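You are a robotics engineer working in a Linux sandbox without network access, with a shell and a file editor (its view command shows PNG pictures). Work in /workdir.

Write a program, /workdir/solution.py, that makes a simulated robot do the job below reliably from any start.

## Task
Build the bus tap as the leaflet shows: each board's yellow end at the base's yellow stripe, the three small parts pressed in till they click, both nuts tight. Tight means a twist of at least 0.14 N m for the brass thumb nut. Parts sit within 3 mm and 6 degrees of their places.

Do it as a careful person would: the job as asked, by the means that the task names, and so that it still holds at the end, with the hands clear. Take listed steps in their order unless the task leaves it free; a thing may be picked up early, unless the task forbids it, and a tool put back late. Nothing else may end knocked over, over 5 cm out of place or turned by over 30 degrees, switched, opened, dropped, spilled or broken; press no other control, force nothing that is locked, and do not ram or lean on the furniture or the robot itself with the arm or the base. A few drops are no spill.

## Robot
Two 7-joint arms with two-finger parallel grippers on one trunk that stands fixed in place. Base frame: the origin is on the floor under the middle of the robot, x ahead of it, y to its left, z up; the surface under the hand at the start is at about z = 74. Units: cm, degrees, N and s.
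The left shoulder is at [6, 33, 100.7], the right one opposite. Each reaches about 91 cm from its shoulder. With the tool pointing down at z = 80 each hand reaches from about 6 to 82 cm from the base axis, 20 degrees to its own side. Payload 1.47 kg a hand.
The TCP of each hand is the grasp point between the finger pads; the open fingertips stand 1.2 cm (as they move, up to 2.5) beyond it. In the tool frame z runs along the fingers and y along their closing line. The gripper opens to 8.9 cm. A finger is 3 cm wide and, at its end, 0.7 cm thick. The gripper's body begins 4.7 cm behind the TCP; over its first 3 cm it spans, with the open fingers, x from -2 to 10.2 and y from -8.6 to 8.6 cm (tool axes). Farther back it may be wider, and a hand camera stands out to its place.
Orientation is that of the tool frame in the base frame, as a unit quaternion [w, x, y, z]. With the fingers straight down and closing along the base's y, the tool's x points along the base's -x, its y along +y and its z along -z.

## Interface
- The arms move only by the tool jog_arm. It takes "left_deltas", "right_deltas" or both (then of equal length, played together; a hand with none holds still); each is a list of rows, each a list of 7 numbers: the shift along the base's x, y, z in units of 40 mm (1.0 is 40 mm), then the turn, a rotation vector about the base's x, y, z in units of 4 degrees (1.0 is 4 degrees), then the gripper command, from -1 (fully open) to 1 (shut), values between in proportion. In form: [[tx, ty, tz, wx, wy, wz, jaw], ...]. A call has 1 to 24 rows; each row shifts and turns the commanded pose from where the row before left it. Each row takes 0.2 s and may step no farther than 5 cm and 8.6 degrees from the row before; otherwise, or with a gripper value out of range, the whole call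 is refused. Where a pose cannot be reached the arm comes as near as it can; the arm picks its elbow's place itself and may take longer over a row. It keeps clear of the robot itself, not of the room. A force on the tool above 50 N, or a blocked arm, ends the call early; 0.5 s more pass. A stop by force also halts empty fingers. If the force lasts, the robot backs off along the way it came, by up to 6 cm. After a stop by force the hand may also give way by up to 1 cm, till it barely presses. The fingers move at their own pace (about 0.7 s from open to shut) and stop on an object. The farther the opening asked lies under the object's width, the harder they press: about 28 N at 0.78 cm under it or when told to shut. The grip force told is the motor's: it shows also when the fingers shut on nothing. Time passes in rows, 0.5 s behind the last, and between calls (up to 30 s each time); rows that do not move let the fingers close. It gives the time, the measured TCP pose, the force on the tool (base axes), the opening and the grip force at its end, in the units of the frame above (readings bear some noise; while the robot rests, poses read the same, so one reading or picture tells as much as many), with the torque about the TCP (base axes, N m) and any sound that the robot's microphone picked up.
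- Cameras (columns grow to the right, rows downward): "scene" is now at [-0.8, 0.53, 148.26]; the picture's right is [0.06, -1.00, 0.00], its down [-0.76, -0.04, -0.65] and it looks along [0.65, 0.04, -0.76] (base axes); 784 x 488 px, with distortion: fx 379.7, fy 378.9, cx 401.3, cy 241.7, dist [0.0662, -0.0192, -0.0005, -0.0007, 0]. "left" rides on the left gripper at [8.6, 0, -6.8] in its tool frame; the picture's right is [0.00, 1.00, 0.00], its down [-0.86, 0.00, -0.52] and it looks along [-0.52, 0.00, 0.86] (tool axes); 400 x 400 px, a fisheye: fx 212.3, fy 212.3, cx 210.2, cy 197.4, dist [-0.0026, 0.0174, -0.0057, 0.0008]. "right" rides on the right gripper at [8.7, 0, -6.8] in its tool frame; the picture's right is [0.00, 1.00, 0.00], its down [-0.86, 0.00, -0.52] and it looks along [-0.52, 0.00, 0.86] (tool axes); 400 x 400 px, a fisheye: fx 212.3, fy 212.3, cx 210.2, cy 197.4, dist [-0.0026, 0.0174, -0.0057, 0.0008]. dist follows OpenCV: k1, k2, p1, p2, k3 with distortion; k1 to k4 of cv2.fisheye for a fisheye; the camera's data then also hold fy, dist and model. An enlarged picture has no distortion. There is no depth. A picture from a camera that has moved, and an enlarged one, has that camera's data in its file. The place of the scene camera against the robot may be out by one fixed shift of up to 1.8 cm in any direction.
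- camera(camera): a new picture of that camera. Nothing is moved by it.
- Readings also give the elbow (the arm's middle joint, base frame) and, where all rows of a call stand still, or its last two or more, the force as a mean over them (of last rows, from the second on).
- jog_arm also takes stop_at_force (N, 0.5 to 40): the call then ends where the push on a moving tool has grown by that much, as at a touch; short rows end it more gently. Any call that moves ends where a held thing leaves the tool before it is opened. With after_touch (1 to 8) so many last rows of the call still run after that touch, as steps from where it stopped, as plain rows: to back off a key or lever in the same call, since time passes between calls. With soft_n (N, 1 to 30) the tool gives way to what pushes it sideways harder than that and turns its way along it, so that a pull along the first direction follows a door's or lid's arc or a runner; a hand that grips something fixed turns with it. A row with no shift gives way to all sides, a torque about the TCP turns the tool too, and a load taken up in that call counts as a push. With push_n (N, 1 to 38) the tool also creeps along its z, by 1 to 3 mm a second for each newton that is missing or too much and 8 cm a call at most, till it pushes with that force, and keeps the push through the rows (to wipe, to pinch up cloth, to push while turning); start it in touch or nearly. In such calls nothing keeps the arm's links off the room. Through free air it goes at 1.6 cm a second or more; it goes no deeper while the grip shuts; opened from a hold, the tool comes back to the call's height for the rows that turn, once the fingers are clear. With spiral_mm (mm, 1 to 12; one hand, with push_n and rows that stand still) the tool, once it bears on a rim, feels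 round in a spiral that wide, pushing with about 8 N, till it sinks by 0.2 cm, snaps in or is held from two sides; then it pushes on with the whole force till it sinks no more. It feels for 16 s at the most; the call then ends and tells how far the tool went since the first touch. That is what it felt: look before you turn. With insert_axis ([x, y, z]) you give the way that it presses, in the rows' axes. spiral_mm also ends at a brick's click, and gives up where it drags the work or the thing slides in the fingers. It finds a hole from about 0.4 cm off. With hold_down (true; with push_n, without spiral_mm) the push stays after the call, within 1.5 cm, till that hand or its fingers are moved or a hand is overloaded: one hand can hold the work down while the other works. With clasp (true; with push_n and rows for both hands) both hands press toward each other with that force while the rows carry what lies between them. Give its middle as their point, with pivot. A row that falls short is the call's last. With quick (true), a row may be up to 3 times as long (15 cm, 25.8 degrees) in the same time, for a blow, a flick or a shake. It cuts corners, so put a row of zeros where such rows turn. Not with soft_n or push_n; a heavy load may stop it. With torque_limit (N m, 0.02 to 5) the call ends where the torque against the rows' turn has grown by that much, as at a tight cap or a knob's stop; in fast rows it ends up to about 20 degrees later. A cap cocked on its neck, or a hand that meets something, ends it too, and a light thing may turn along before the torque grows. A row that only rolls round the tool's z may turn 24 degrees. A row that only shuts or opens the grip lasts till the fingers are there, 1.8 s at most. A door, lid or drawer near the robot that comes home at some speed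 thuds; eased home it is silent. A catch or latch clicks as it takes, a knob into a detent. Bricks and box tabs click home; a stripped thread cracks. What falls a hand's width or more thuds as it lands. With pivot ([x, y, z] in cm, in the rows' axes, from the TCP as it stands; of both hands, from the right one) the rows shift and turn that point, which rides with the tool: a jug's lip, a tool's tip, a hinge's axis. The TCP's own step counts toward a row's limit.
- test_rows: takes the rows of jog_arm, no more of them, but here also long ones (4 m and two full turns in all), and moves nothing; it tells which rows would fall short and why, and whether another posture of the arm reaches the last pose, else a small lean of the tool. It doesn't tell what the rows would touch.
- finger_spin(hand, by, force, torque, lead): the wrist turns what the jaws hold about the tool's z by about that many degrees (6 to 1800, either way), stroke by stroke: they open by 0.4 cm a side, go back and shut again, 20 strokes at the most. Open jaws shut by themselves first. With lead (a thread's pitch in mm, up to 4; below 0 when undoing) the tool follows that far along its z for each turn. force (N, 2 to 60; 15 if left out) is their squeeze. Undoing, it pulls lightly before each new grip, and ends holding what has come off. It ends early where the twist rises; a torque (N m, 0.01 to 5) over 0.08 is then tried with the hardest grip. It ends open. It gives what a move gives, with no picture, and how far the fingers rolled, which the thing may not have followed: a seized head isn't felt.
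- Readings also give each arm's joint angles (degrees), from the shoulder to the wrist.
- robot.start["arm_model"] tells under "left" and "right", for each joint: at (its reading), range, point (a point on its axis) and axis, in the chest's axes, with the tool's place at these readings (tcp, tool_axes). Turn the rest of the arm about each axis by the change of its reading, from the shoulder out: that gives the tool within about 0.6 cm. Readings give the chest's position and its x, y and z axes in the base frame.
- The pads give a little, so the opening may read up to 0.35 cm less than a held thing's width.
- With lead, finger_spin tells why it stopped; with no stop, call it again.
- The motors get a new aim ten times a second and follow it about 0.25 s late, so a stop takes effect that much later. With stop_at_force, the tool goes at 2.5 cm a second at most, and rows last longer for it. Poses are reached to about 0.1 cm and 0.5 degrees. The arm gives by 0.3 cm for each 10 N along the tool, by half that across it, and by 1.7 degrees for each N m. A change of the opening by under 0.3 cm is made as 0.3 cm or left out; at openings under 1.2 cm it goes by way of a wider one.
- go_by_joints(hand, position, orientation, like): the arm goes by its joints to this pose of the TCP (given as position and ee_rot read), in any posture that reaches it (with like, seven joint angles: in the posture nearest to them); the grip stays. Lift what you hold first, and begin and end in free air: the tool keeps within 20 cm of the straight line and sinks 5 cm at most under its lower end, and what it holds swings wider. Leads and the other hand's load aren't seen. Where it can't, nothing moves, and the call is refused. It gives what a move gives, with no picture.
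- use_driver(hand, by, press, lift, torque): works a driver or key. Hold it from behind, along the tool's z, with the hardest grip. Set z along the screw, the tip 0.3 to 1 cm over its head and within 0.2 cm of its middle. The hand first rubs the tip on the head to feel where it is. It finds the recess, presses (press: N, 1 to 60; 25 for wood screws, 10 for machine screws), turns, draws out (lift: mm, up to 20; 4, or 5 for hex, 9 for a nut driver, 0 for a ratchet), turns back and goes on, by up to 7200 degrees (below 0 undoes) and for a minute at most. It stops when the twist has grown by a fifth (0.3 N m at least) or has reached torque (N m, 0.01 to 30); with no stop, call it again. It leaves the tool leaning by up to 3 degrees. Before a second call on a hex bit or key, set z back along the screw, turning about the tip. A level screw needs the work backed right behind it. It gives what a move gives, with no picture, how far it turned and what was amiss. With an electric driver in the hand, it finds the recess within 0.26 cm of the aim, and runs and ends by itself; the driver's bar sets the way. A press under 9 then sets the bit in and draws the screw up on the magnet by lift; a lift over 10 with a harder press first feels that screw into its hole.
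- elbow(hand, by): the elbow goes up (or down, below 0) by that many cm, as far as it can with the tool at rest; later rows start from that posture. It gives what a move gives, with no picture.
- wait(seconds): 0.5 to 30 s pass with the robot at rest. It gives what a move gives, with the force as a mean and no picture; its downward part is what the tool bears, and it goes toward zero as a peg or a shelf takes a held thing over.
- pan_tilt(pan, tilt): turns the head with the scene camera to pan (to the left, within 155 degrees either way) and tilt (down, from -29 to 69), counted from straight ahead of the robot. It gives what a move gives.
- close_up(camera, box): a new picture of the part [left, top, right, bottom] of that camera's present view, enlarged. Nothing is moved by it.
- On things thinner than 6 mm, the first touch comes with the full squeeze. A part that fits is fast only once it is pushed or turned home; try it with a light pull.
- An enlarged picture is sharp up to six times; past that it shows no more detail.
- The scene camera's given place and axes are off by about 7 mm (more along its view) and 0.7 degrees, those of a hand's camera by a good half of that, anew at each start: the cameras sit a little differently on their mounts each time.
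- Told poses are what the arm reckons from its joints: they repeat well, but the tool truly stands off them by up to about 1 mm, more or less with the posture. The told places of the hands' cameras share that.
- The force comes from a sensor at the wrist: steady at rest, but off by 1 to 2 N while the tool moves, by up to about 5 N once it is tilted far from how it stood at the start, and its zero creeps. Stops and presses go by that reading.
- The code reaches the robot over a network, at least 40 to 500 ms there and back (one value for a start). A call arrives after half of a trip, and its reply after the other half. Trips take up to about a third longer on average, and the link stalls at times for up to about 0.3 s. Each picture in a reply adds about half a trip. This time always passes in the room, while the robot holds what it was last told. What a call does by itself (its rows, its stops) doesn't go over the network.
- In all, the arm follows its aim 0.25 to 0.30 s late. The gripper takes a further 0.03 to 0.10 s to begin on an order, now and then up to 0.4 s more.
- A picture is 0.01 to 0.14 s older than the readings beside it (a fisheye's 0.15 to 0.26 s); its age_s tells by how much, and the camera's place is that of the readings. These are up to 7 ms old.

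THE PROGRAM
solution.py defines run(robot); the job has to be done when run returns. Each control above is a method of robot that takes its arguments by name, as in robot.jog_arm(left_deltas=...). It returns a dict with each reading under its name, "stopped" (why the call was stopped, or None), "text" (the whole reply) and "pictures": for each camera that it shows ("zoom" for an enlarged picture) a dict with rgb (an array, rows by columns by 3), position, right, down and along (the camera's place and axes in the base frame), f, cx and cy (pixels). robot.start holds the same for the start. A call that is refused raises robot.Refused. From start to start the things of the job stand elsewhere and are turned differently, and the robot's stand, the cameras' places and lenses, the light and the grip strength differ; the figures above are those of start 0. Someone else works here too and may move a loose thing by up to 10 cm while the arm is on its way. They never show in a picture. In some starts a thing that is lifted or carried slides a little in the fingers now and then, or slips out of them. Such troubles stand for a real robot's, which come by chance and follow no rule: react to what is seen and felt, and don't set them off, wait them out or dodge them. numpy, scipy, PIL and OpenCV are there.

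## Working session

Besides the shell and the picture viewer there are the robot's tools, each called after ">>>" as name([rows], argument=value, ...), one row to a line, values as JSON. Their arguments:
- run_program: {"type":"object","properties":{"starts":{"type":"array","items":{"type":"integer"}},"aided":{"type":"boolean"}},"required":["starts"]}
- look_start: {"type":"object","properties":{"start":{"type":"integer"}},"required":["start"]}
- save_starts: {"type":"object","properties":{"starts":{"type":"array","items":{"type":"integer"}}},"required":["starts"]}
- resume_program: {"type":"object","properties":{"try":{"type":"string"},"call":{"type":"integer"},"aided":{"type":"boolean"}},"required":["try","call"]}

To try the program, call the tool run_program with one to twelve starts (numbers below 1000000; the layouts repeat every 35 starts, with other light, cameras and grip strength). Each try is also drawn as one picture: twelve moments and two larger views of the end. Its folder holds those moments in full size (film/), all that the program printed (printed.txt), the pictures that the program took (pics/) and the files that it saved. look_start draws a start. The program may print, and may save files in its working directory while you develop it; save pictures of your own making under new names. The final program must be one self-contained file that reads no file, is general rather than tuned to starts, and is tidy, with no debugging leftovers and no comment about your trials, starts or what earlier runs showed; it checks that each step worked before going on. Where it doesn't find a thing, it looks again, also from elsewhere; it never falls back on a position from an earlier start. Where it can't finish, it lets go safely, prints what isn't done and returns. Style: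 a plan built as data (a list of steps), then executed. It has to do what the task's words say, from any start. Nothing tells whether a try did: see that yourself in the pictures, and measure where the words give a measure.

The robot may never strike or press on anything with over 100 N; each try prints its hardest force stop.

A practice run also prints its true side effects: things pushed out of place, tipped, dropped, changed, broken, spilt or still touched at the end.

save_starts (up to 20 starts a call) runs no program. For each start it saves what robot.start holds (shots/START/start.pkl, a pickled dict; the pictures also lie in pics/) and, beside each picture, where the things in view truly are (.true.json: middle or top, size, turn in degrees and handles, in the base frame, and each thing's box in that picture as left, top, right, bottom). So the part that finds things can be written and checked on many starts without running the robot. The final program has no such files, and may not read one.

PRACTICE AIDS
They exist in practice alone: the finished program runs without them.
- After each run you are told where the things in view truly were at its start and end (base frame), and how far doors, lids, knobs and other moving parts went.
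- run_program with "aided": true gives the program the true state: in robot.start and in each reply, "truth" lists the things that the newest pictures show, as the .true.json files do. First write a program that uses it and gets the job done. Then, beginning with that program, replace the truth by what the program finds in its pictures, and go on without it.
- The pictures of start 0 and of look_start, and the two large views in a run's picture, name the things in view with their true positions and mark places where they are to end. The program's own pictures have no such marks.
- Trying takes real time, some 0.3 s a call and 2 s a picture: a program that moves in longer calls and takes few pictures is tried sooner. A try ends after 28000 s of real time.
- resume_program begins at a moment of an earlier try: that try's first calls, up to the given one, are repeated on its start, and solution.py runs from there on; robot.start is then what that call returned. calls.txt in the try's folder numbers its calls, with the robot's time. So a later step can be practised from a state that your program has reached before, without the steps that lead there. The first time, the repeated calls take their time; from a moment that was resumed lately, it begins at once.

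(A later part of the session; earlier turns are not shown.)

>>> run_program(starts=[31,32,33,19], aided=true)

```text
start 31: the program ran to its end; ended at 287 s after 157 calls; force stops 0; side effects: none; picture: runs/036_start31/film.png
truly, at the start (base frame, cm): bus tap base middle [57.7, 3.0, 78.2], turned -87.0 degrees; black interface board middle [61.0, 25.8, 76.1], turned 3.0 degrees; green driver board middle [60.5, 34.5, 76.1], turned 3.0 degrees; brown perfboard middle [48.5, 19.6, 74.9], turned -1.0 degrees; white spacer bar middle [76.9, -15.1, 75.4], turned -17.0 degrees; white spacer bar middle [45.6, 5.2, 75.2], turned 26.0 degrees; white spacer bar middle [53.6, -20.1, 75.4], turned -72.0 degrees; white spacer bar middle [67.7, -25.8, 75.4], turned 157.0 degrees; blue transceiver module middle [50.5, -14.6, 75.1], turned 35.0 degrees; red isolator module middle [74.8, 11.6, 75.2], turned -69.0 degrees; purple resistor plug middle [59.2, -13.4, 74.8], turned 16.0 degrees; brass thumb nut middle [68.4, 19.2, 74.9], turned 116.0 degrees; brass thumb nut middle [66.6, 9.2, 74.9], turned 145.0 degrees; teal battery cell middle [58.3, -33.5, 78.1], turned -90.0 degrees; module stand middle [69.8, -12.6, 74.8], turned -90.0 degrees; teal battery cell middle [62.3, -33.5, 78.1], turned -90.0 degrees
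truly, at the end (base frame, cm): bus tap base middle [57.7, 3.0, 78.2], turned -87.0 degrees; black interface board middle [61.0, 25.8, 76.1], turned 3.0 degrees; green driver board middle [60.5, 34.5, 76.1], turned 3.0 degrees; brown perfboard middle [48.5, 19.6, 74.9], turned -1.0 degrees; white spacer bar middle [76.9, -15.1, 75.4], turned -17.0 degrees; white spacer bar middle [45.6, 5.2, 75.2], turned 26.0 degrees; white spacer bar middle [53.6, -20.1, 75.4], turned -72.0 degrees; white spacer bar middle [67.7, -25.8, 75.4], turned 157.0 degrees; blue transceiver module middle [50.5, -14.6, 75.1], turned 35.0 degrees; red isolator module middle [74.8, 11.6, 75.2], turned -69.0 degrees; purple resistor plug middle [59.2, -13.4, 74.8], turned 16.0 degrees; brass thumb nut middle [68.4, 19.2, 74.9], turned 116.0 degrees; brass thumb nut middle [42.1, -30.0, 74.7], turned -55.0 degrees; teal battery cell middle [56.3, -38.3, 78.1], turned -90.0 degrees; new gear middle [57.2, 52.1, 74.8], turned -90.0 degrees; teal battery cell middle [60.3, -38.3, 78.1], turned -90.0 degrees
solution.py:1957: UserWarning: Gimbal lock detected. Setting third angle to zero since it is not possible to uniquely determine all angles.
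  action(*arguments)
tipped True
fetched True
calls 157 clock 287.2 real 480

start 32: the program ran to its end; ended at 728 s after 460 calls; force stops 0; side effects: none; picture: runs/036_start32/film.png
truly, at the start (base frame, cm): bus tap base middle [60.8, 5.3, 78.2], turned -89.0 degrees; black interface board middle [63.1, 32.8, 76.1], turned 5.0 degrees; green driver board middle [62.3, 41.6, 76.1], turned 5.0 degrees; brown perfboard middle [48.6, 25.7, 74.9], turned 13.0 degrees; white spacer bar middle [47.3, 12.0, 75.2], turned -110.0 degrees; white spacer bar middle [61.1, -8.8, 75.4], turned -44.0 degrees; white spacer bar middle [44.1, -3.5, 75.2], turned -22.0 degrees; white spacer bar middle [53.9, -12.6, 75.4], turned -7.0 degrees; blue transceiver module middle [68.9, 4.2, 75.2], turned -59.0 degrees; red isolator module middle [55.7, -6.7, 75.2], turned 66.0 degrees; purple resistor plug middle [39.0, -1.4, 74.6], turned -24.0 degrees; brass thumb nut middle [65.9, 17.2, 74.9], turned 77.0 degrees; brass thumb nut middle [71.3, 14.3, 74.9], turned 114.0 degrees; teal battery cell middle [58.3, -28.5, 78.1], turned -90.0 degrees; teal battery cell middle [62.3, -28.5, 78.1], turned -90.0 degrees; teal battery cell middle [56.3, -33.3, 78.1], turned -90.0 degrees
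truly, at the end (base frame, cm): 
Trouble: the fingers did not get hold of the nut.
solution.py:1957: UserWarning: Gimbal lock detected. Setting third angle to zero since it is not possible to uniquely determine all angles.
  action(*arguments)
Trouble: the fingers did not get hold of the nut.
Trouble: the nut slipped out of the fingers.
tipped True
Trouble: the fingers did not get hold of the nut.
Trouble: the fingers did not get hold of the nut.
Trouble: the nut is no longer where it was.
Trouble: the nut is no longer where it was.
Trouble: the fingers did not get hold of the nut.
fetched False
calls 460 clock 727.5 real 1155

start 33: the program ran to its end; ended at 435 s after 223 calls; force stops 0; side effects: none; picture: runs/036_start33/film.png
truly, at the start (base frame, cm): bus tap base middle [50.2, 3.5, 78.1], turned -6.0 degrees; black interface board middle [61.9, 26.9, 76.1], turned -3.0 degrees; green driver board middle [62.3, 35.7, 76.1], turned -3.0 degrees; brown perfboard middle [61.6, 18.1, 76.3], turned -3.0 degrees; white spacer bar middle [74.0, 11.1, 75.4], turned 23.0 degrees; white spacer bar middle [62.2, -1.9, 75.4], turned -51.0 degrees; white spacer bar middle [76.3, -15.4, 75.4], turned 154.0 degrees; white spacer bar middle [58.3, -20.3, 75.4], turned 164.0 degrees; blue transceiver module middle [46.4, -8.9, 75.0], turned 113.0 degrees; red isolator module middle [52.7, 13.5, 75.2], turned -90.0 degrees; purple resistor plug middle [59.9, -12.1, 74.8], turned 118.0 degrees; brass thumb nut middle [68.1, 4.3, 74.9], turned -135.0 degrees; brass thumb nut middle [76.5, -2.3, 74.9], turned 172.0 degrees; teal battery cell middle [58.3, -33.5, 78.1], turned -90.0 degrees; teal battery cell middle [62.3, -33.5, 78.1],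 turned -90.0 degrees; teal battery cell middle [56.3, -38.3, 78.1], turned -90.0 degrees
truly, at the end (base frame, cm): bus tap base middle [50.2, 3.5, 78.1], turned -6.0 degrees; black interface board middle [61.9, 26.9, 76.1], turned -3.0 degrees; green driver board middle [62.3, 35.7, 76.1], turned -3.0 degrees; brown perfboard middle [61.6, 18.1, 76.3], turned -3.0 degrees; white spacer bar middle [74.0, 11.1, 75.4], turned 23.0 degrees; white spacer bar middle [62.2, -1.9, 75.4], turned -51.0 degrees; white spacer bar middle [76.3, -15.4, 75.4], turned 154.0 degrees; white spacer bar middle [58.3, -20.3, 75.4], turned 164.0 degrees; blue transceiver module middle [46.4, -8.9, 75.0], turned 113.0 degrees; red isolator module middle [52.7, 13.5, 75.2], turned -90.0 degrees; purple resistor plug middle [41.9, -24.0, 75.0], turned 45.0 degrees; brass thumb nut middle [68.1, 4.3, 74.9], turned -135.0 degrees; brass thumb nut middle [76.5, -2.3, 74.9], turned 172.0 degrees; teal battery cell middle [56.3, -38.3, 78.1], turned -90.0 degrees; new gear middle [57.2, 52.1, 74.8], turned -90.0 degrees; teal battery cell middle [60.3, -38.3, 78.1], turned -90.0 degrees
solution.py:1957: UserWarning: Gimbal lock detected. Setting third angle to zero since it is not possible to uniquely determine all angles.
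  action(*arguments)
tipped True
fetched True
calls 223 clock 435.2 real 705

start 19: the program ran to its end; ended at 503 s after 293 calls; force stops 0; side effects: none; picture: runs/036_start19/film.png
truly, at the start (base frame, cm): bus tap base middle [56.9, -14.3, 78.2], turned 178.0 degrees; black interface board middle [66.0, 22.4, 76.1], turned 4.0 degrees; green driver board middle [65.3, 31.1, 76.1], turned 4.0 degrees; brown perfboard middle [65.6, 9.8, 76.3], turned 164.0 degrees; white spacer bar middle [41.3, -18.5, 75.2], turned 73.0 degrees; white spacer bar middle [59.7, -23.6, 75.4], turned 95.0 degrees; white spacer bar middle [61.9, 1.9, 75.4], turned 60.0 degrees; white spacer bar middle [62.4, -28.5, 75.4], turned -52.0 degrees; blue transceiver module middle [50.6, 5.4, 75.2], turned 130.0 degrees; red isolator module middle [70.2, -4.0, 75.2], turned -91.0 degrees; purple resistor plug middle [55.9, 3.2, 74.8], turned -13.0 degrees; brass thumb nut middle [73.2, 7.1, 74.9], turned 40.0 degrees; brass thumb nut middle [73.3, 1.9, 74.9], turned 99.0 degrees; board rest middle [66.3, 22.4, 74.9], turned -86.0 degrees; teal battery cell middle [58.3, -38.5, 78.1], turned -90.0 degrees; teal battery cell middle [56.3, -43.3, 78.1], turned -90.0 degrees
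truly, at the end (base frame, cm): bus tap base middle [56.9, -14.3, 78.2], turned 178.0 degrees; black interface board middle [66.0, 22.3, 76.1], turned 4.0 degrees; green driver board middle [65.3, 31.1, 76.1], turned 4.0 degrees; brown perfboard middle [65.0, 9.0, 76.1], turned 131.0 degrees; white spacer bar middle [41.3, -18.5, 75.2], turned 73.0 degrees; white spacer bar middle [59.7, -23.6, 75.4], turned 95.0 degrees; white spacer bar middle [61.9, 1.9, 75.4], turned 60.0 degrees; white spacer bar middle [62.4, -28.5, 75.4], turned -52.0 degrees; blue transceiver module middle [50.6, 5.4, 75.2], turned 130.0 degrees; red isolator module middle [70.2, -4.0, 75.2], turned -91.0 degrees; purple resistor plug middle [55.9, 3.2, 74.8], turned -13.0 degrees; brass thumb nut middle [43.6, -36.6, 74.7], turned 8.0 degrees; brass thumb nut middle [73.3, 1.9, 74.9], turned 99.0 degrees; teal battery cell middle [56.3, -43.3, 78.1], turned -90.0 degrees; teal battery cell middle [58.3, -38.5, 78.1], turned -90.0 degrees; red knurled nut middle [63.2, 62.1, 85.9], turned -90.0 degrees
Trouble: the nut slipped out of the fingers.
tipped True
Trouble: the fingers did not get hold of the nut.
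Trouble: the fingers did not get hold of the nut.
Trouble: the fingers did not get hold of the nut.
Trouble: the fingers did not get hold of the nut.
Trouble: the nut is no longer where it was.
fetched False
calls 293 clock 502.6 real 809
```

```bash
cd /workdir; for s in 19 32; do echo == $s; sed -n '/table/,$p' runs/036_start$s/log.txt | grep -v '^ \|^Trace\|scene\|from hand\|recognise nut \[[0-9]*\] ' | cut -c1-180 | sed -n 1,52p; done
```

```text
== 19
[35 t59 r97] table 74.12
[39 t72 r117] ===== tip
[47 t85 r140]   recognise nut [43, 47]  0.91 [0.87 0.95]  [73.19  7.15 75.02]/[21.6 -0.1 -0. ]   TRUE d[ 0.01 -0.05 -0.12] yaw40.0 tilt0
[47 t85 r141] TIP nut [0. 0. 1.] [1. 0. 0.] 3.14180926074049 1.8543810123510078 2.06 [72.41  5.45 77.06] yaw-114 tilt55 [ 44.04 -33.    77.02] yaw180 tilt35
[56 t110 r176]    merit pick 56 0.91 [0.88 0.97] [73.14  7.06 75.02]/[-113.9    0.     0.1]   TRUE d[ 0.06  0.04 -0.12] yaw40.0 tilt0
[63 t121 r192]   picked 2.0 offset [-0.1   0.   -0.03] [  13.   57.   18.   77.   74.   23. -112.]
[65 t126 r203]      jog_arm right {} [44.11, -33.06, 88.05] F [-0.5, 0.7, 0.2] T [-0.07, -0.07, 0.03] w 0.0 stopped in row 23 (right hand): the held thing left the tool; the comman
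[65 t126 r203] !! follow the nut slipped out of the fingers clock: 125.9; left_position: [34.0, 47.96, 103.97]; left_ee_rot: [-0.002, -0.26, 0.966, 0.0]; left_contact_force: [-0.2,
[71 t136 r219] ===== tip
[78 t146 r237]   recognise nut [75, 78]  0.80 [0.76 0.75]  [ 44.21 -36.04  74.76]/[-97.2  -0.1 180. ]   TRUE d[ 0.09  0.04 -0.06] yaw9.0 tilt180
[83 t155 r252] ===== fetch
[90 t165 r271]   recognise nut [87, 90]  0.82 [0.83 0.78]  [ 44.2  -36.05  74.8 ]/[ -52.7   -0.  -179.7]   TRUE d[ 0.1   0.05 -0.1 ] yaw9.0 tilt180
[90 t165 r272]   plan right stage cost 3.83 w2.1 o3.3 gc1.81 [ 44.89 -34.58  77.02] yaw-116 tilt30 -> [ 44.2  -33.83  76.77] yaw90 tilt60 1.0s
[96 t179 r292]    merit pick 96 0.87 [0.83 0.96] [ 44.3  -35.86  74.8 ]/[ 64.6  -0.2 179.9]   TRUE d[ 0.   -0.14 -0.1 ] yaw9.0 tilt180
[103 t190 r306]       opened [-0.02  0.    0.02] [1.  1.3 5. ] [-0.5  1.  -0.4]
[104 t191 r307] !! pick the fingers did not get hold of the nut
[107 t196 r317] ===== fetch
[114 t206 r335]   recognise nut [111, 114]  0.82 [0.81 0.8 ]  [ 43.99 -36.35  74.82]/[ -67.1    0.  -179.7]   TRUE d[ 0.01  0.05 -0.12] yaw-1.0 tilt180
[114 t206 r336]   plan right stage cost 3.86 w2.1 o3.3 gc1.81 [ 45.42 -35.6   77.04] yaw-152 tilt30 -> [ 43.99 -34.13  76.77] yaw90 tilt60 0.9s
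[119 t217 r354]    merit pick 119 0.85 [0.81 0.94] [ 44.18 -36.22  74.82]/[  27.6   -0.3 -180. ]   TRUE d[-0.18 -0.08 -0.12] yaw-1.0 tilt180
[124 t225 r368] !! pick the fingers did not get hold of the nut
[128 t232 r378] ===== fetch
[135 t242 r397]   recognise nut [132, 135]  0.80 [0.75 0.75]  [ 43.54 -36.6   74.76]/[ -89.1    0.  -179.9]   TRUE d[ 0.06 -0.   -0.06] yaw8.0 tilt180
[146 t262 r429]   recognise nut [143, 146]  0.87 [0.69 0.82]  [73.31  1.86 75.07]/[-95.8  -0.2  -0. ]   TRUE d[-0.01  0.04 -0.17] yaw99.0 tilt0
[157 t282 r463]   recognise nut [153, 157]  0.64 [0.59 0.74]  [67.47 10.24 76.24]/[-170.7  -73.6    0. ]   TRUE d[ 5.83 -8.34 -1.34] yaw99.0 tilt0
[168 t303 r498]   recognise nut [165, 168]  0.69 [0.55 0.98]  [66.3  10.69 77.51]/[-70.  -90.  159.1]   TRUE d[ 7.   -8.79 -2.61] yaw99.0 tilt0
[168 t303 r500]   plan left stage cost 3.13 w2.1 o3.3 gc0.00 [66.3  10.69 79.31] yaw89 tilt0 -> [48.   21.   76.95] yaw-135 tilt0 2.1s
[173 t312 r513]    merit pick 173 0.51 [0.54 0.43] [66.32 10.69 77.51]/[ -91.7  -90.  -179.4]   TRUE d[ 6.98 -8.79 -2.61] yaw99.0 tilt0
[180 t323 r533]       opened [ 0.01  0.02 -0.03] [-1.9 -0.6 11. ] [-0.3 -0.1  0. ]
[181 t324 r534] !! pick the fingers did not get hold of the nut
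[185 t330 r543] ===== fetch
[192 t340 r558]   recognise nut [189, 192]  0.82 [0.82 0.8 ]  [ 43.55 -36.58  74.74]/[ -66.1    0.  -179.9]   TRUE d[ 0.05 -0.02 -0.04] yaw8.0 tilt180
[202 t358 r582]   recognise nut [199, 202]  0.87 [0.83 0.86]  [73.32  1.91 74.99]/[151.3  -0.1  -0.1]   TRUE d[-0.02 -0.01 -0.09] yaw99.0 tilt0
[217 t379 r619]   recognise nut [213, 217]  0.57 [0.58 0.54]  [68.65 10.24 76.19]/[ 61.4 -89.8 178.3]   TRUE d[ 4.65 -8.34 -1.29] yaw99.0 tilt0
[233 t405 r662]   recognise nut [229, 233]  0.43 [0.32 1.  ]  [70.32  6.59 74.54]/[161.2 -80.7  -0. ]   TRUE d[ 2.98 -4.69  0.36] yaw99.0 tilt0
[240 t416 r678]   recognise nut [236, 240]  0.66 [0.6 0.8]  [67.08  7.54 76.22]/[-38.6 -90.  159.3]   TRUE d[ 6.22 -5.64 -1.32] yaw99.0 tilt0
[240 t416 r679]   plan left stage cost 4.68 w2.1 o3.3 gc0.00 [67.08  7.54 78.02] yaw121 tilt0 -> [48.   21.   76.95] yaw-135 tilt0 1.1s
[245 t425 r689]    merit pick 245 0.59 [0.59 0.59] [67.14  7.55 76.22]/[-55.9 -90.  175.5]   TRUE d[ 6.16 -5.65 -1.32] yaw99.0 tilt0
[253 t437 r706] !! pick the fingers did not get hold of the nut
[257 t442 r716] ===== fetch
[264 t452 r730]   recognise nut [261, 264]  0.81 [0.78 0.79]  [ 43.55 -36.59  74.74]/[ -66.2   -0.1 -179.9]   TRUE d[ 0.05 -0.01 -0.04] yaw8.0 tilt180
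[275 t471 r760]   recognise nut [272, 275]  0.89 [0.83 0.93]  [73.34  1.9  75.02]/[-72.9  -0.1   0.1]   TRUE d[-0.04 -0.   -0.12] yaw99.0 tilt0
[286 t487 r788]   recognise nut [283, 286]  0.69 [0.58 0.93]  [64.4  11.17 75.67]/[ 85.7 -89.9   3.3]   TRUE d[ 8.9  -9.27 -0.77] yaw99.0 tilt0
[286 t487 r790]   plan left stage cost 3.29 w2.1 o3.3 gc0.00 [64.4  11.17 77.47] yaw89 tilt0 -> [48.   21.   76.95] yaw-135 tilt0 2.3s
[291 t498 r803]    merit pick 291 0.37 [0.48 0.12] [64.38 11.17 75.67]/[ 87.6 -89.9   0.3]   TRUE d[ 8.92 -9.27 -0.77] yaw99.0 tilt0
[291 t498 r803] !! pick the nut is no longer where it was
[293 t503 r809] end
== 32
[35 t58 r100] table 74.19
[40 t68 r115] ===== tip
[48 t79 r136]   recognise nut [44, 48]  0.90 [0.68 0.92]  [65.9  17.12 75.  ]/[-80.   -0.2  -0. ]   TRUE d[-0.    0.08 -0.1 ] yaw77.0 tilt0
[48 t79 r137] TIP nut [0. 0. 1.] [1. 0. 0.] 3.0926347995337182 1.8100852961085883 2.06 [66.   15.51 77.22] yaw94 tilt30 [46.57 37.43 76.85] yaw-45 tilt60
[54 t93 r157]    merit pick 54 0.83 [0.9  0.64] [65.89 17.05 75.  ]/[-86.6  -0.2  -0. ]   TRUE d[ 0.01  0.15 -0.1 ] yaw77.0 tilt0
[56 t96 r161]      jog_arm left {'stop_at_force': 4.0} [66.08, 14.38, 78.96] F [-0.1, 0.0, 0.6] T [-0.03, 0.04, 0.0] w 3.29 stopped in row 3 (left hand): the force on the tool chan
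[59 t99 r165] !! pick the fingers did not get hold of the nut
[63 t105 r175] ===== tip
[70 t114 r193]   recognise nut [67, 70]  0.92 [0.79 0.96]  [65.89 17.12 75.02]/[-159.5   -0.2    0. ]   TRUE d[ 0.01  0.08 -0.12] yaw77.0 tilt0
[70 t114 r194] TIP nut [0. 0. 1.] [1. 0. 0.] 3.6556893856983996 1.8100852961085883 2.06 [65.72 18.74 77.24] yaw-84 tilt30 [46.57 37.43 76.85] yaw-45 tilt60
[75 t125 r209]    merit pick 75 0.91 [0.94 0.85] [65.87 17.19 75.02]/[96.4  0.1  0.2]   TRUE d[ 0.03  0.01 -0.12] yaw77.0 tilt0
[82 t134 r223]   picked 1.99 offset [-0.01  0.   -0.05] [ 48.  56. -60.  95.  83.  77.  57.]
[86 t148 r255]      jog_arm left {'stop_at_force': 3} [46.54, 37.45, 76.64] F [0.1, 0.4, 0.1] T [0.02, 0.05, 0.03] w 1.99 stopped in row 13 (left hand): the force on the tool chang
[94 t159 r276]   recognise nut [91, 94]  0.89 [0.88 0.81]  [44.73 38.79 75.17]/[138.7 -89.6  -4. ]   TRUE d[-0.03  0.11 -0.17] yaw46.0 tilt90
[94 t159 r276] TIPPED [45.   39.   75.22]/[135. -90.   0.] [44.73 38.79 75.17]/[138.7 -89.6  -4. ]
[94 t159 r277] TIP nut [1. 0. 0.] [-0. -0. -1.] 4.142322627833508 1.8100852961085887 2.06 [43.17 40.38 76.78] yaw135 tilt60 [46.15 37.85 77.11] yaw135 tilt30
[100 t173 r297]    merit pick 100 0.81 [0.86 0.71] [44.77 38.81 75.17]/[135.2 -89.6  -0.1]   TRUE d[-0.07  0.09 -0.17] yaw46.0 tilt90
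[108 t183 r310] !! pick the fingers did not get hold of the nut
[113 t200 r337] ===== tip
[120 t208 r356]   recognise nut [117, 120]  0.89 [0.87 0.92]  [45.01 37.26 75.09]/[174.  -89.7  -3.9]   TRUE d[-0.01  0.04 -0.09] yaw-100.0 tilt90
[120 t208 r357] TIP nut [1. 0. 0.] [-0. -0. -1.] 3.5002370726527072 0.0 2.06 [45.   37.27 76.89] yaw170 tilt0 [ 42.   -21.    77.02] yaw90 tilt0
[125 t216 r369]    merit pick 125 0.84 [0.88 0.74] [45.02 37.29 75.09]/[170.4 -89.7   0.2]   TRUE d[-0.02  0.01 -0.09] yaw-100.0 tilt90
[132 t226 r383]   picked 1.99 offset [-0.05  0.   -0.09] [ 32.   6. -37. 145.   6.  31. -20.]
[134 t228 r388]      jog_arm left {} [44.16, 20.54, 87.39] F [0.2, -0.5, 0.0] T [0.07, 0.03, 0.01] w 0.0 stopped in row 8 (left hand): the held thing left the tool; the commanded p
[134 t228 r388] !! follow the nut slipped out of the fingers clock: 227.9; left_position: [44.16, 20.54, 87.39]; left_ee_rot: [-0.001, 0.959, -0.282, 0.0]; left_contact_force: [0.2
[140 t236 r402] ===== tip
[147 t244 r418]   recognise nut [144, 147]  0.85 [0.76 0.96]  [40.26 31.6  74.8 ]/[-26.5  -0.1 179.9]   TRUE d[-0.06  0.   -0.1 ] yaw-135.0 tilt180
[150 t250 r428] ===== fetch
[157 t258 r444]   recognise nut [154, 157]  0.86 [0.8  0.95]  [40.28 31.59 74.78]/[  48.8   -0.1 -179.9]   TRUE d[-0.08  0.01 -0.08] yaw-135.0 tilt180
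[157 t258 r445]   plan left stage cost 4.01 w2.1 o3.3 gc1.83 [41.24 32.89 77.11] yaw-126 tilt35 -> [40.28 33.91 76.85] yaw90 tilt55 1.0s
[162 t268 r458]    merit pick 162 0.92 [0.91 0.95] [40.28 31.6  74.78]/[  54.    -0.1 -180. ]   TRUE d[-0.08  0.   -0.08] yaw-135.0 tilt180
[169 t278 r473] !! pick the fingers did not get hold of the nut
[174 t287 r489] ===== fetch
[181 t295 r503]   recognise nut [178, 181]  0.85 [0.81 0.95]  [40.06 30.64 74.79]/[ 59.1  -0.2 179.9]   TRUE d[-0.06  0.06 -0.09] yaw-149.0 tilt180
[181 t295 r505]   plan left stage cost 4.12 w2.1 o3.3 gc1.83 [41.52 31.33 77.12] yaw-155 tilt35 -> [40.06 32.96 76.85] yaw90 tilt55 1.1s
[186 t305 r518]    merit pick 186 0.91 [0.9  0.93] [40.15 30.67 74.79]/[ 25.3  -0.2 180. ]   TRUE d[-0.15  0.03 -0.09] yaw-149.0 tilt180
[194 t315 r532] !! pick the fingers did not get hold of the nut
[198 t323 r542] ===== fetch
[205 t331 r557]   recognise nut [202, 205]  0.84 [0.78 0.98]  [39.54 30.35 74.75]/[ 26.9  -0.2 180. ]   TRUE d[-0.04  0.05 -0.05] yaw-139.0 tilt180
[216 t350 r584]   recognise nut [212, 216]  0.89 [0.81 0.95]  [71.3  14.2  74.96]/[-24.1  -0.2  -0.1]   TRUE d[-0.    0.1  -0.06] yaw114.0 tilt0
[226 t370 r613]   recognise nut [223, 226]  0.68 [0.59 0.88]  [50.42 24.05 75.17]/[ 102.8  -89.9 -162.5]   TRUE d[-10.92   6.35  -0.47] yaw-139.0 tilt180
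[226 t370 r616]   plan left stage cost 6.40 w2.1 o2.8 gc2.08 [50.75 23.5  77.58] yaw120 tilt15 -> [ 41.35 -21.    77.63] yaw-0 tilt15 3.2s
[231 t382 r630]    merit pick 231 0.44 [0.52 0.24] [50.44 24.15 75.17]/[ 113.8  -90.  -179.1]   TRUE d[-10.94   6.25  -0.47] yaw-139.0 tilt180
[231 t382 r630] !! pick the nut is no longer where it was
[235 t387 r638] ===== fetch
[242 t395 r652]   recognise nut [239, 242]  0.88 [0.8  0.97]  [39.58 30.34 74.84]/[ -28.9   -0.2 -179.9]   TRUE d[-0.08  0.06 -0.14] yaw-139.0 tilt180
[252 t414 r678]   recognise nut [248, 252]  0.87 [0.82 0.95]  [71.31 14.23 74.94]/[-24.7  -0.2  -0.1]   TRUE d[-0.01  0.07 -0.04] yaw114.0 tilt0
[263 t433 r708]   recognise nut [260, 263]  0.49 [0.51 0.41]  [47.77 25.48 78.01]/[ 17.1 -57.   -0. ]   TRUE d[-8.27  4.92 -3.31] yaw-139.0 tilt180
[273 t448 r730]   recognise nut [270, 273]  0.71 [0.66 0.71]  [48.13 26.38 75.78]/[ -27.6  -89.6 -177.7]   TRUE d[-8.63  4.02 -1.08] yaw-139.0 tilt180
[273 t448 r733]   plan left stage cost 8.22 w2.1 o2.8 gc1.70 [48.14 26.37 78.18] yaw155 tilt0 -> [ 42.   -21.    77.62] yaw180 tilt0 2.6s
[278 t458 r746]    merit pick 278 0.41 [0.45 0.31] [48.13 26.35 75.78]/[-25.2 -89.6 179.9]   TRUE d[-8.63  4.05 -1.08] yaw-139.0 tilt180
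[278 t458 r746] !! pick the nut is no longer where it was
```

```bash
cd /workdir; wc -l src/*.py; cat src/g_grips.py
```

```text
   93 src/a_geometry.py
  128 src/b_shape.py
  185 src/c_parts.py
  404 src/d_vision.py
  287 src/e_hand.py
  210 src/f_table.py
  155 src/g_grips.py
  509 src/h_job.py
 1971 total
# ---------------------------------------------------------------- grips

TIP_CLEARANCE = 0.15


@dataclass
class Grip:
    """The tool's pose in a part's frame, the part's width there, and how wide the fingers open for it."""
    pose: np.ndarray
    width: float
    opening: float
    cost: float


def grips(kind, holds, ups, tilts):
    """Grips, tilted about their closing axes, that keep the pads off the table with each of the axes up."""
    found = []
    for (axis, low, high), tilt, side in itertools.product(holds, tilts, (1, -1)):
        along = apply(turn(axis, tilt), -ups[0])
        across = np.cross(side * axis, along)
        if any(abs(axis @ up) > 0.1 or along @ up > -0.4 for up in ups):
            continue
        centre, extent = (np.array(high) + low) / 2, np.array(high) - low
        tips = []
        for offset in np.linspace(-0.9, 0.9, 7):
            tip = centre + offset * across
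            room = [0.4 + (tip @ up + kind.height(up) - kind.ledge - TIP_CLEARANCE - 0.4 - 1.1 * abs(across @ up))
                    / -(along @ up) for up in ups]
            depth = min(abs(along) @ extent / 2 - 0.2, *room)
            tips.append((min(depth, 0.5) - 0.25 * abs(offset), depth, tip))
        quality, depth, tip = max(tips, key=lambda option: option[0])
        width = extent @ abs(axis)
        cost = 0.5 - quality + 15 * (1 - abs(axis).max()) + (abs(tilt) / 40 if len(ups) == 1 else 0)
        backs = [back for back in (0, 0.3, 0.6) if depth - back > -0.15]
        if not backs and len(ups) > 1 and depth + abs(along) @ extent / 2 > 0.6:
            backs, cost = [0], cost + 1
        for back, play in itertools.product(backs, (1.2, 0.7)):
            place = tip + (depth - back - fingertip(width)) * along
            found.append(Grip(frame(np.column_stack([across, side * axis, along]), place), width, width + play,
                              cost + 2 * back + (1.2 - play)))
    return found


def ways_round(kind, pose, up):
    """The poses that are the same as this one and keep that axis up."""
    return [pose @ twin for twin in kind.twins if np.allclose(apply(twin, up), up)]


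@dataclass
class Transfer:
    """A hand takes a part, lying at start, with a grip and brings it to the end."""
    cost: float
    hand: Hand
    grip: Grip
    start: np.ndarray
    end: np.ndarray
    final: bool = False


class Planner:
    """Chooses how a part gets to its place: at once, or by way of a free spot, where it may be turned over."""

    def __init__(self, space, hands, kind):
        self.space, self.hands, self.kind = space, hands, kind
        self.fitting = grips(kind, kind.holds[:1], [Z], [0])

    def effort(self, hand, grip, pose, at_work=False):
        tool = pose @ grip.pose
        if self.space.blocks(tool @ shift(z=-5), grip.opening, at_work):
            return np.inf
        return self.space.effort(hand, tool, grip.opening, at_work) + abs(tool[1, 3] - 33 * hand.sign) / 60

    def transfer(self, choices, starts, ends, final=False):
        """The best transfer with one of these grips from one of the starts to one of the ends (cost, pose)."""
        best_ends = {}

        def rest(hand, grip, start):
            cost = self.effort(hand, grip, start)
            key = hand.side, id(grip)
            if cost < np.inf and key not in best_ends:
                best_ends[key] = cheapest(ends, lambda end: self.effort(hand, grip, end, final))
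            return cost + best_ends[key][0] if best_ends.get(key) else np.inf

        options = [(grip.cost, hand, grip, start) for grip in choices for hand in self.hands for start in starts]
        best = cheapest(options, rest)
        return best and Transfer(*best, best_ends[best[1].side, id(best[2])][1], final)

    def spots(self, count):
        """The roomiest places on the near side of the table, and how much their room falls short."""
        places = np.array(list(itertools.product(range(36, 54, 3), range(-39, 40, 3))), float)
        costs = (2 * ramp(under(self.space.room, places), 13, 3) + abs(abs(places[:, 1]) - 20) / 60
                 + 0.5 * ramp(places[:, 0], 46, 36))
        chosen = []
        for index in np.argsort(costs):
            if len(chosen) < count and all(np.linalg.norm(places[index] - other) > 10 for _, other in chosen):
                chosen.append((costs[index], places[index]))
        return chosen

    def lying(self, up, place, yaw):
        return shift(*place, self.space.table + self.kind.height(up)) @ turn(Z, yaw) @ swing(up, Z)

    def staged(self, up, spots, next_grips):
        """The poses, with that axis up at the spots, from which one of the next grips can take the part."""
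        ends = []
        for cost, place in spots:
            for yaw in range(0, 360, 45):
                pose = self.lying(up, place, yaw)
                best = cheapest([(grip.cost, hand, grip) for grip in next_grips[::6] for hand in self.hands],
                                lambda hand, grip: self.effort(hand, grip, pose))
                if best:
                    ends.append((cost + best[0], pose))
        return ends

    def turning(self, up):
        """For a part with that axis up: the next axis to have up, and the grips that bring it there."""
        if up[2] > 0.5:
            return Z, self.fitting
        next_up = Z if up[2] > -0.5 else X
        return next_up, grips(self.kind, self.kind.holds, [up, next_up], (-60, -55, -35, -30, 30, 35, 55, 60))

    def plan(self, pose, goals, moved):
        """The next transfer of a part that has to get from the pose to one of the goals; None if there is none."""
        pose, up = self.kind.tidied(pose)
        starts, (next_up, choices) = ways_round(self.kind, pose, up), self.turning(up)
        if up[2] > 0.5:
            onward = self.transfer(choices, starts, [(0, goal) for goal in goals], final=True)
        elif moved or (under(self.space.room, pose[:3, 3]) > 5 and pose[0, 3] < 56):
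            spots = [(0, pose[:2, 3]), *self.spots(2)]
            onward = self.transfer(choices, starts, self.staged(next_up, spots, self.turning(next_up)[1]))
        else:
            onward = None
        if onward and (moved or onward.cost < 5):
            return onward
        carrying = grips(self.kind, self.kind.holds, [up], (0, -15, 15, -30, 30, -45, 45))
        aside = self.transfer(carrying, starts, self.staged(up, self.spots(3), choices))
        return onward if not aside or (onward and onward.cost < aside.cost + 1) else aside

    def in_place(self, pose):
        """The best hand, grip and tool pose for working on a part of the assembly."""
        grip = self.fitting[0]
        best = cheapest([(0, hand, way_round) for hand in self.hands for way_round in ways_round(self.kind, pose, Z)],
                        lambda hand, way_round: self.effort(hand, grip, way_round, at_work=True))
        if not best:
            raise Trouble(f"no hand can reach the {self.kind.name}")
        return best[1], grip, best[2] @ grip.pose

    def refuge(self, hand):
        """A pose at a free spot in which the hand can leave the part that it holds."""
        grip, pose = Grip(inverse(hand.load.pose), hand.width, hand.width + 0.8, 0), hand.pose @ hand.load.pose
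        up = max(self.kind.rests, key=lambda axis: pose[2, :3] @ axis)
        ends = [(cost, self.lying(up, place, yaw)) for cost, place in self.spots(5) for yaw in range(0, 360, 45)]
        best = cheapest(ends, lambda end: self.effort(hand, grip, end))
        return best[1] if best else frame(pose[:3, :3], self.lying(up, self.spots(1)[0][1], 0)[:3, 3])
```

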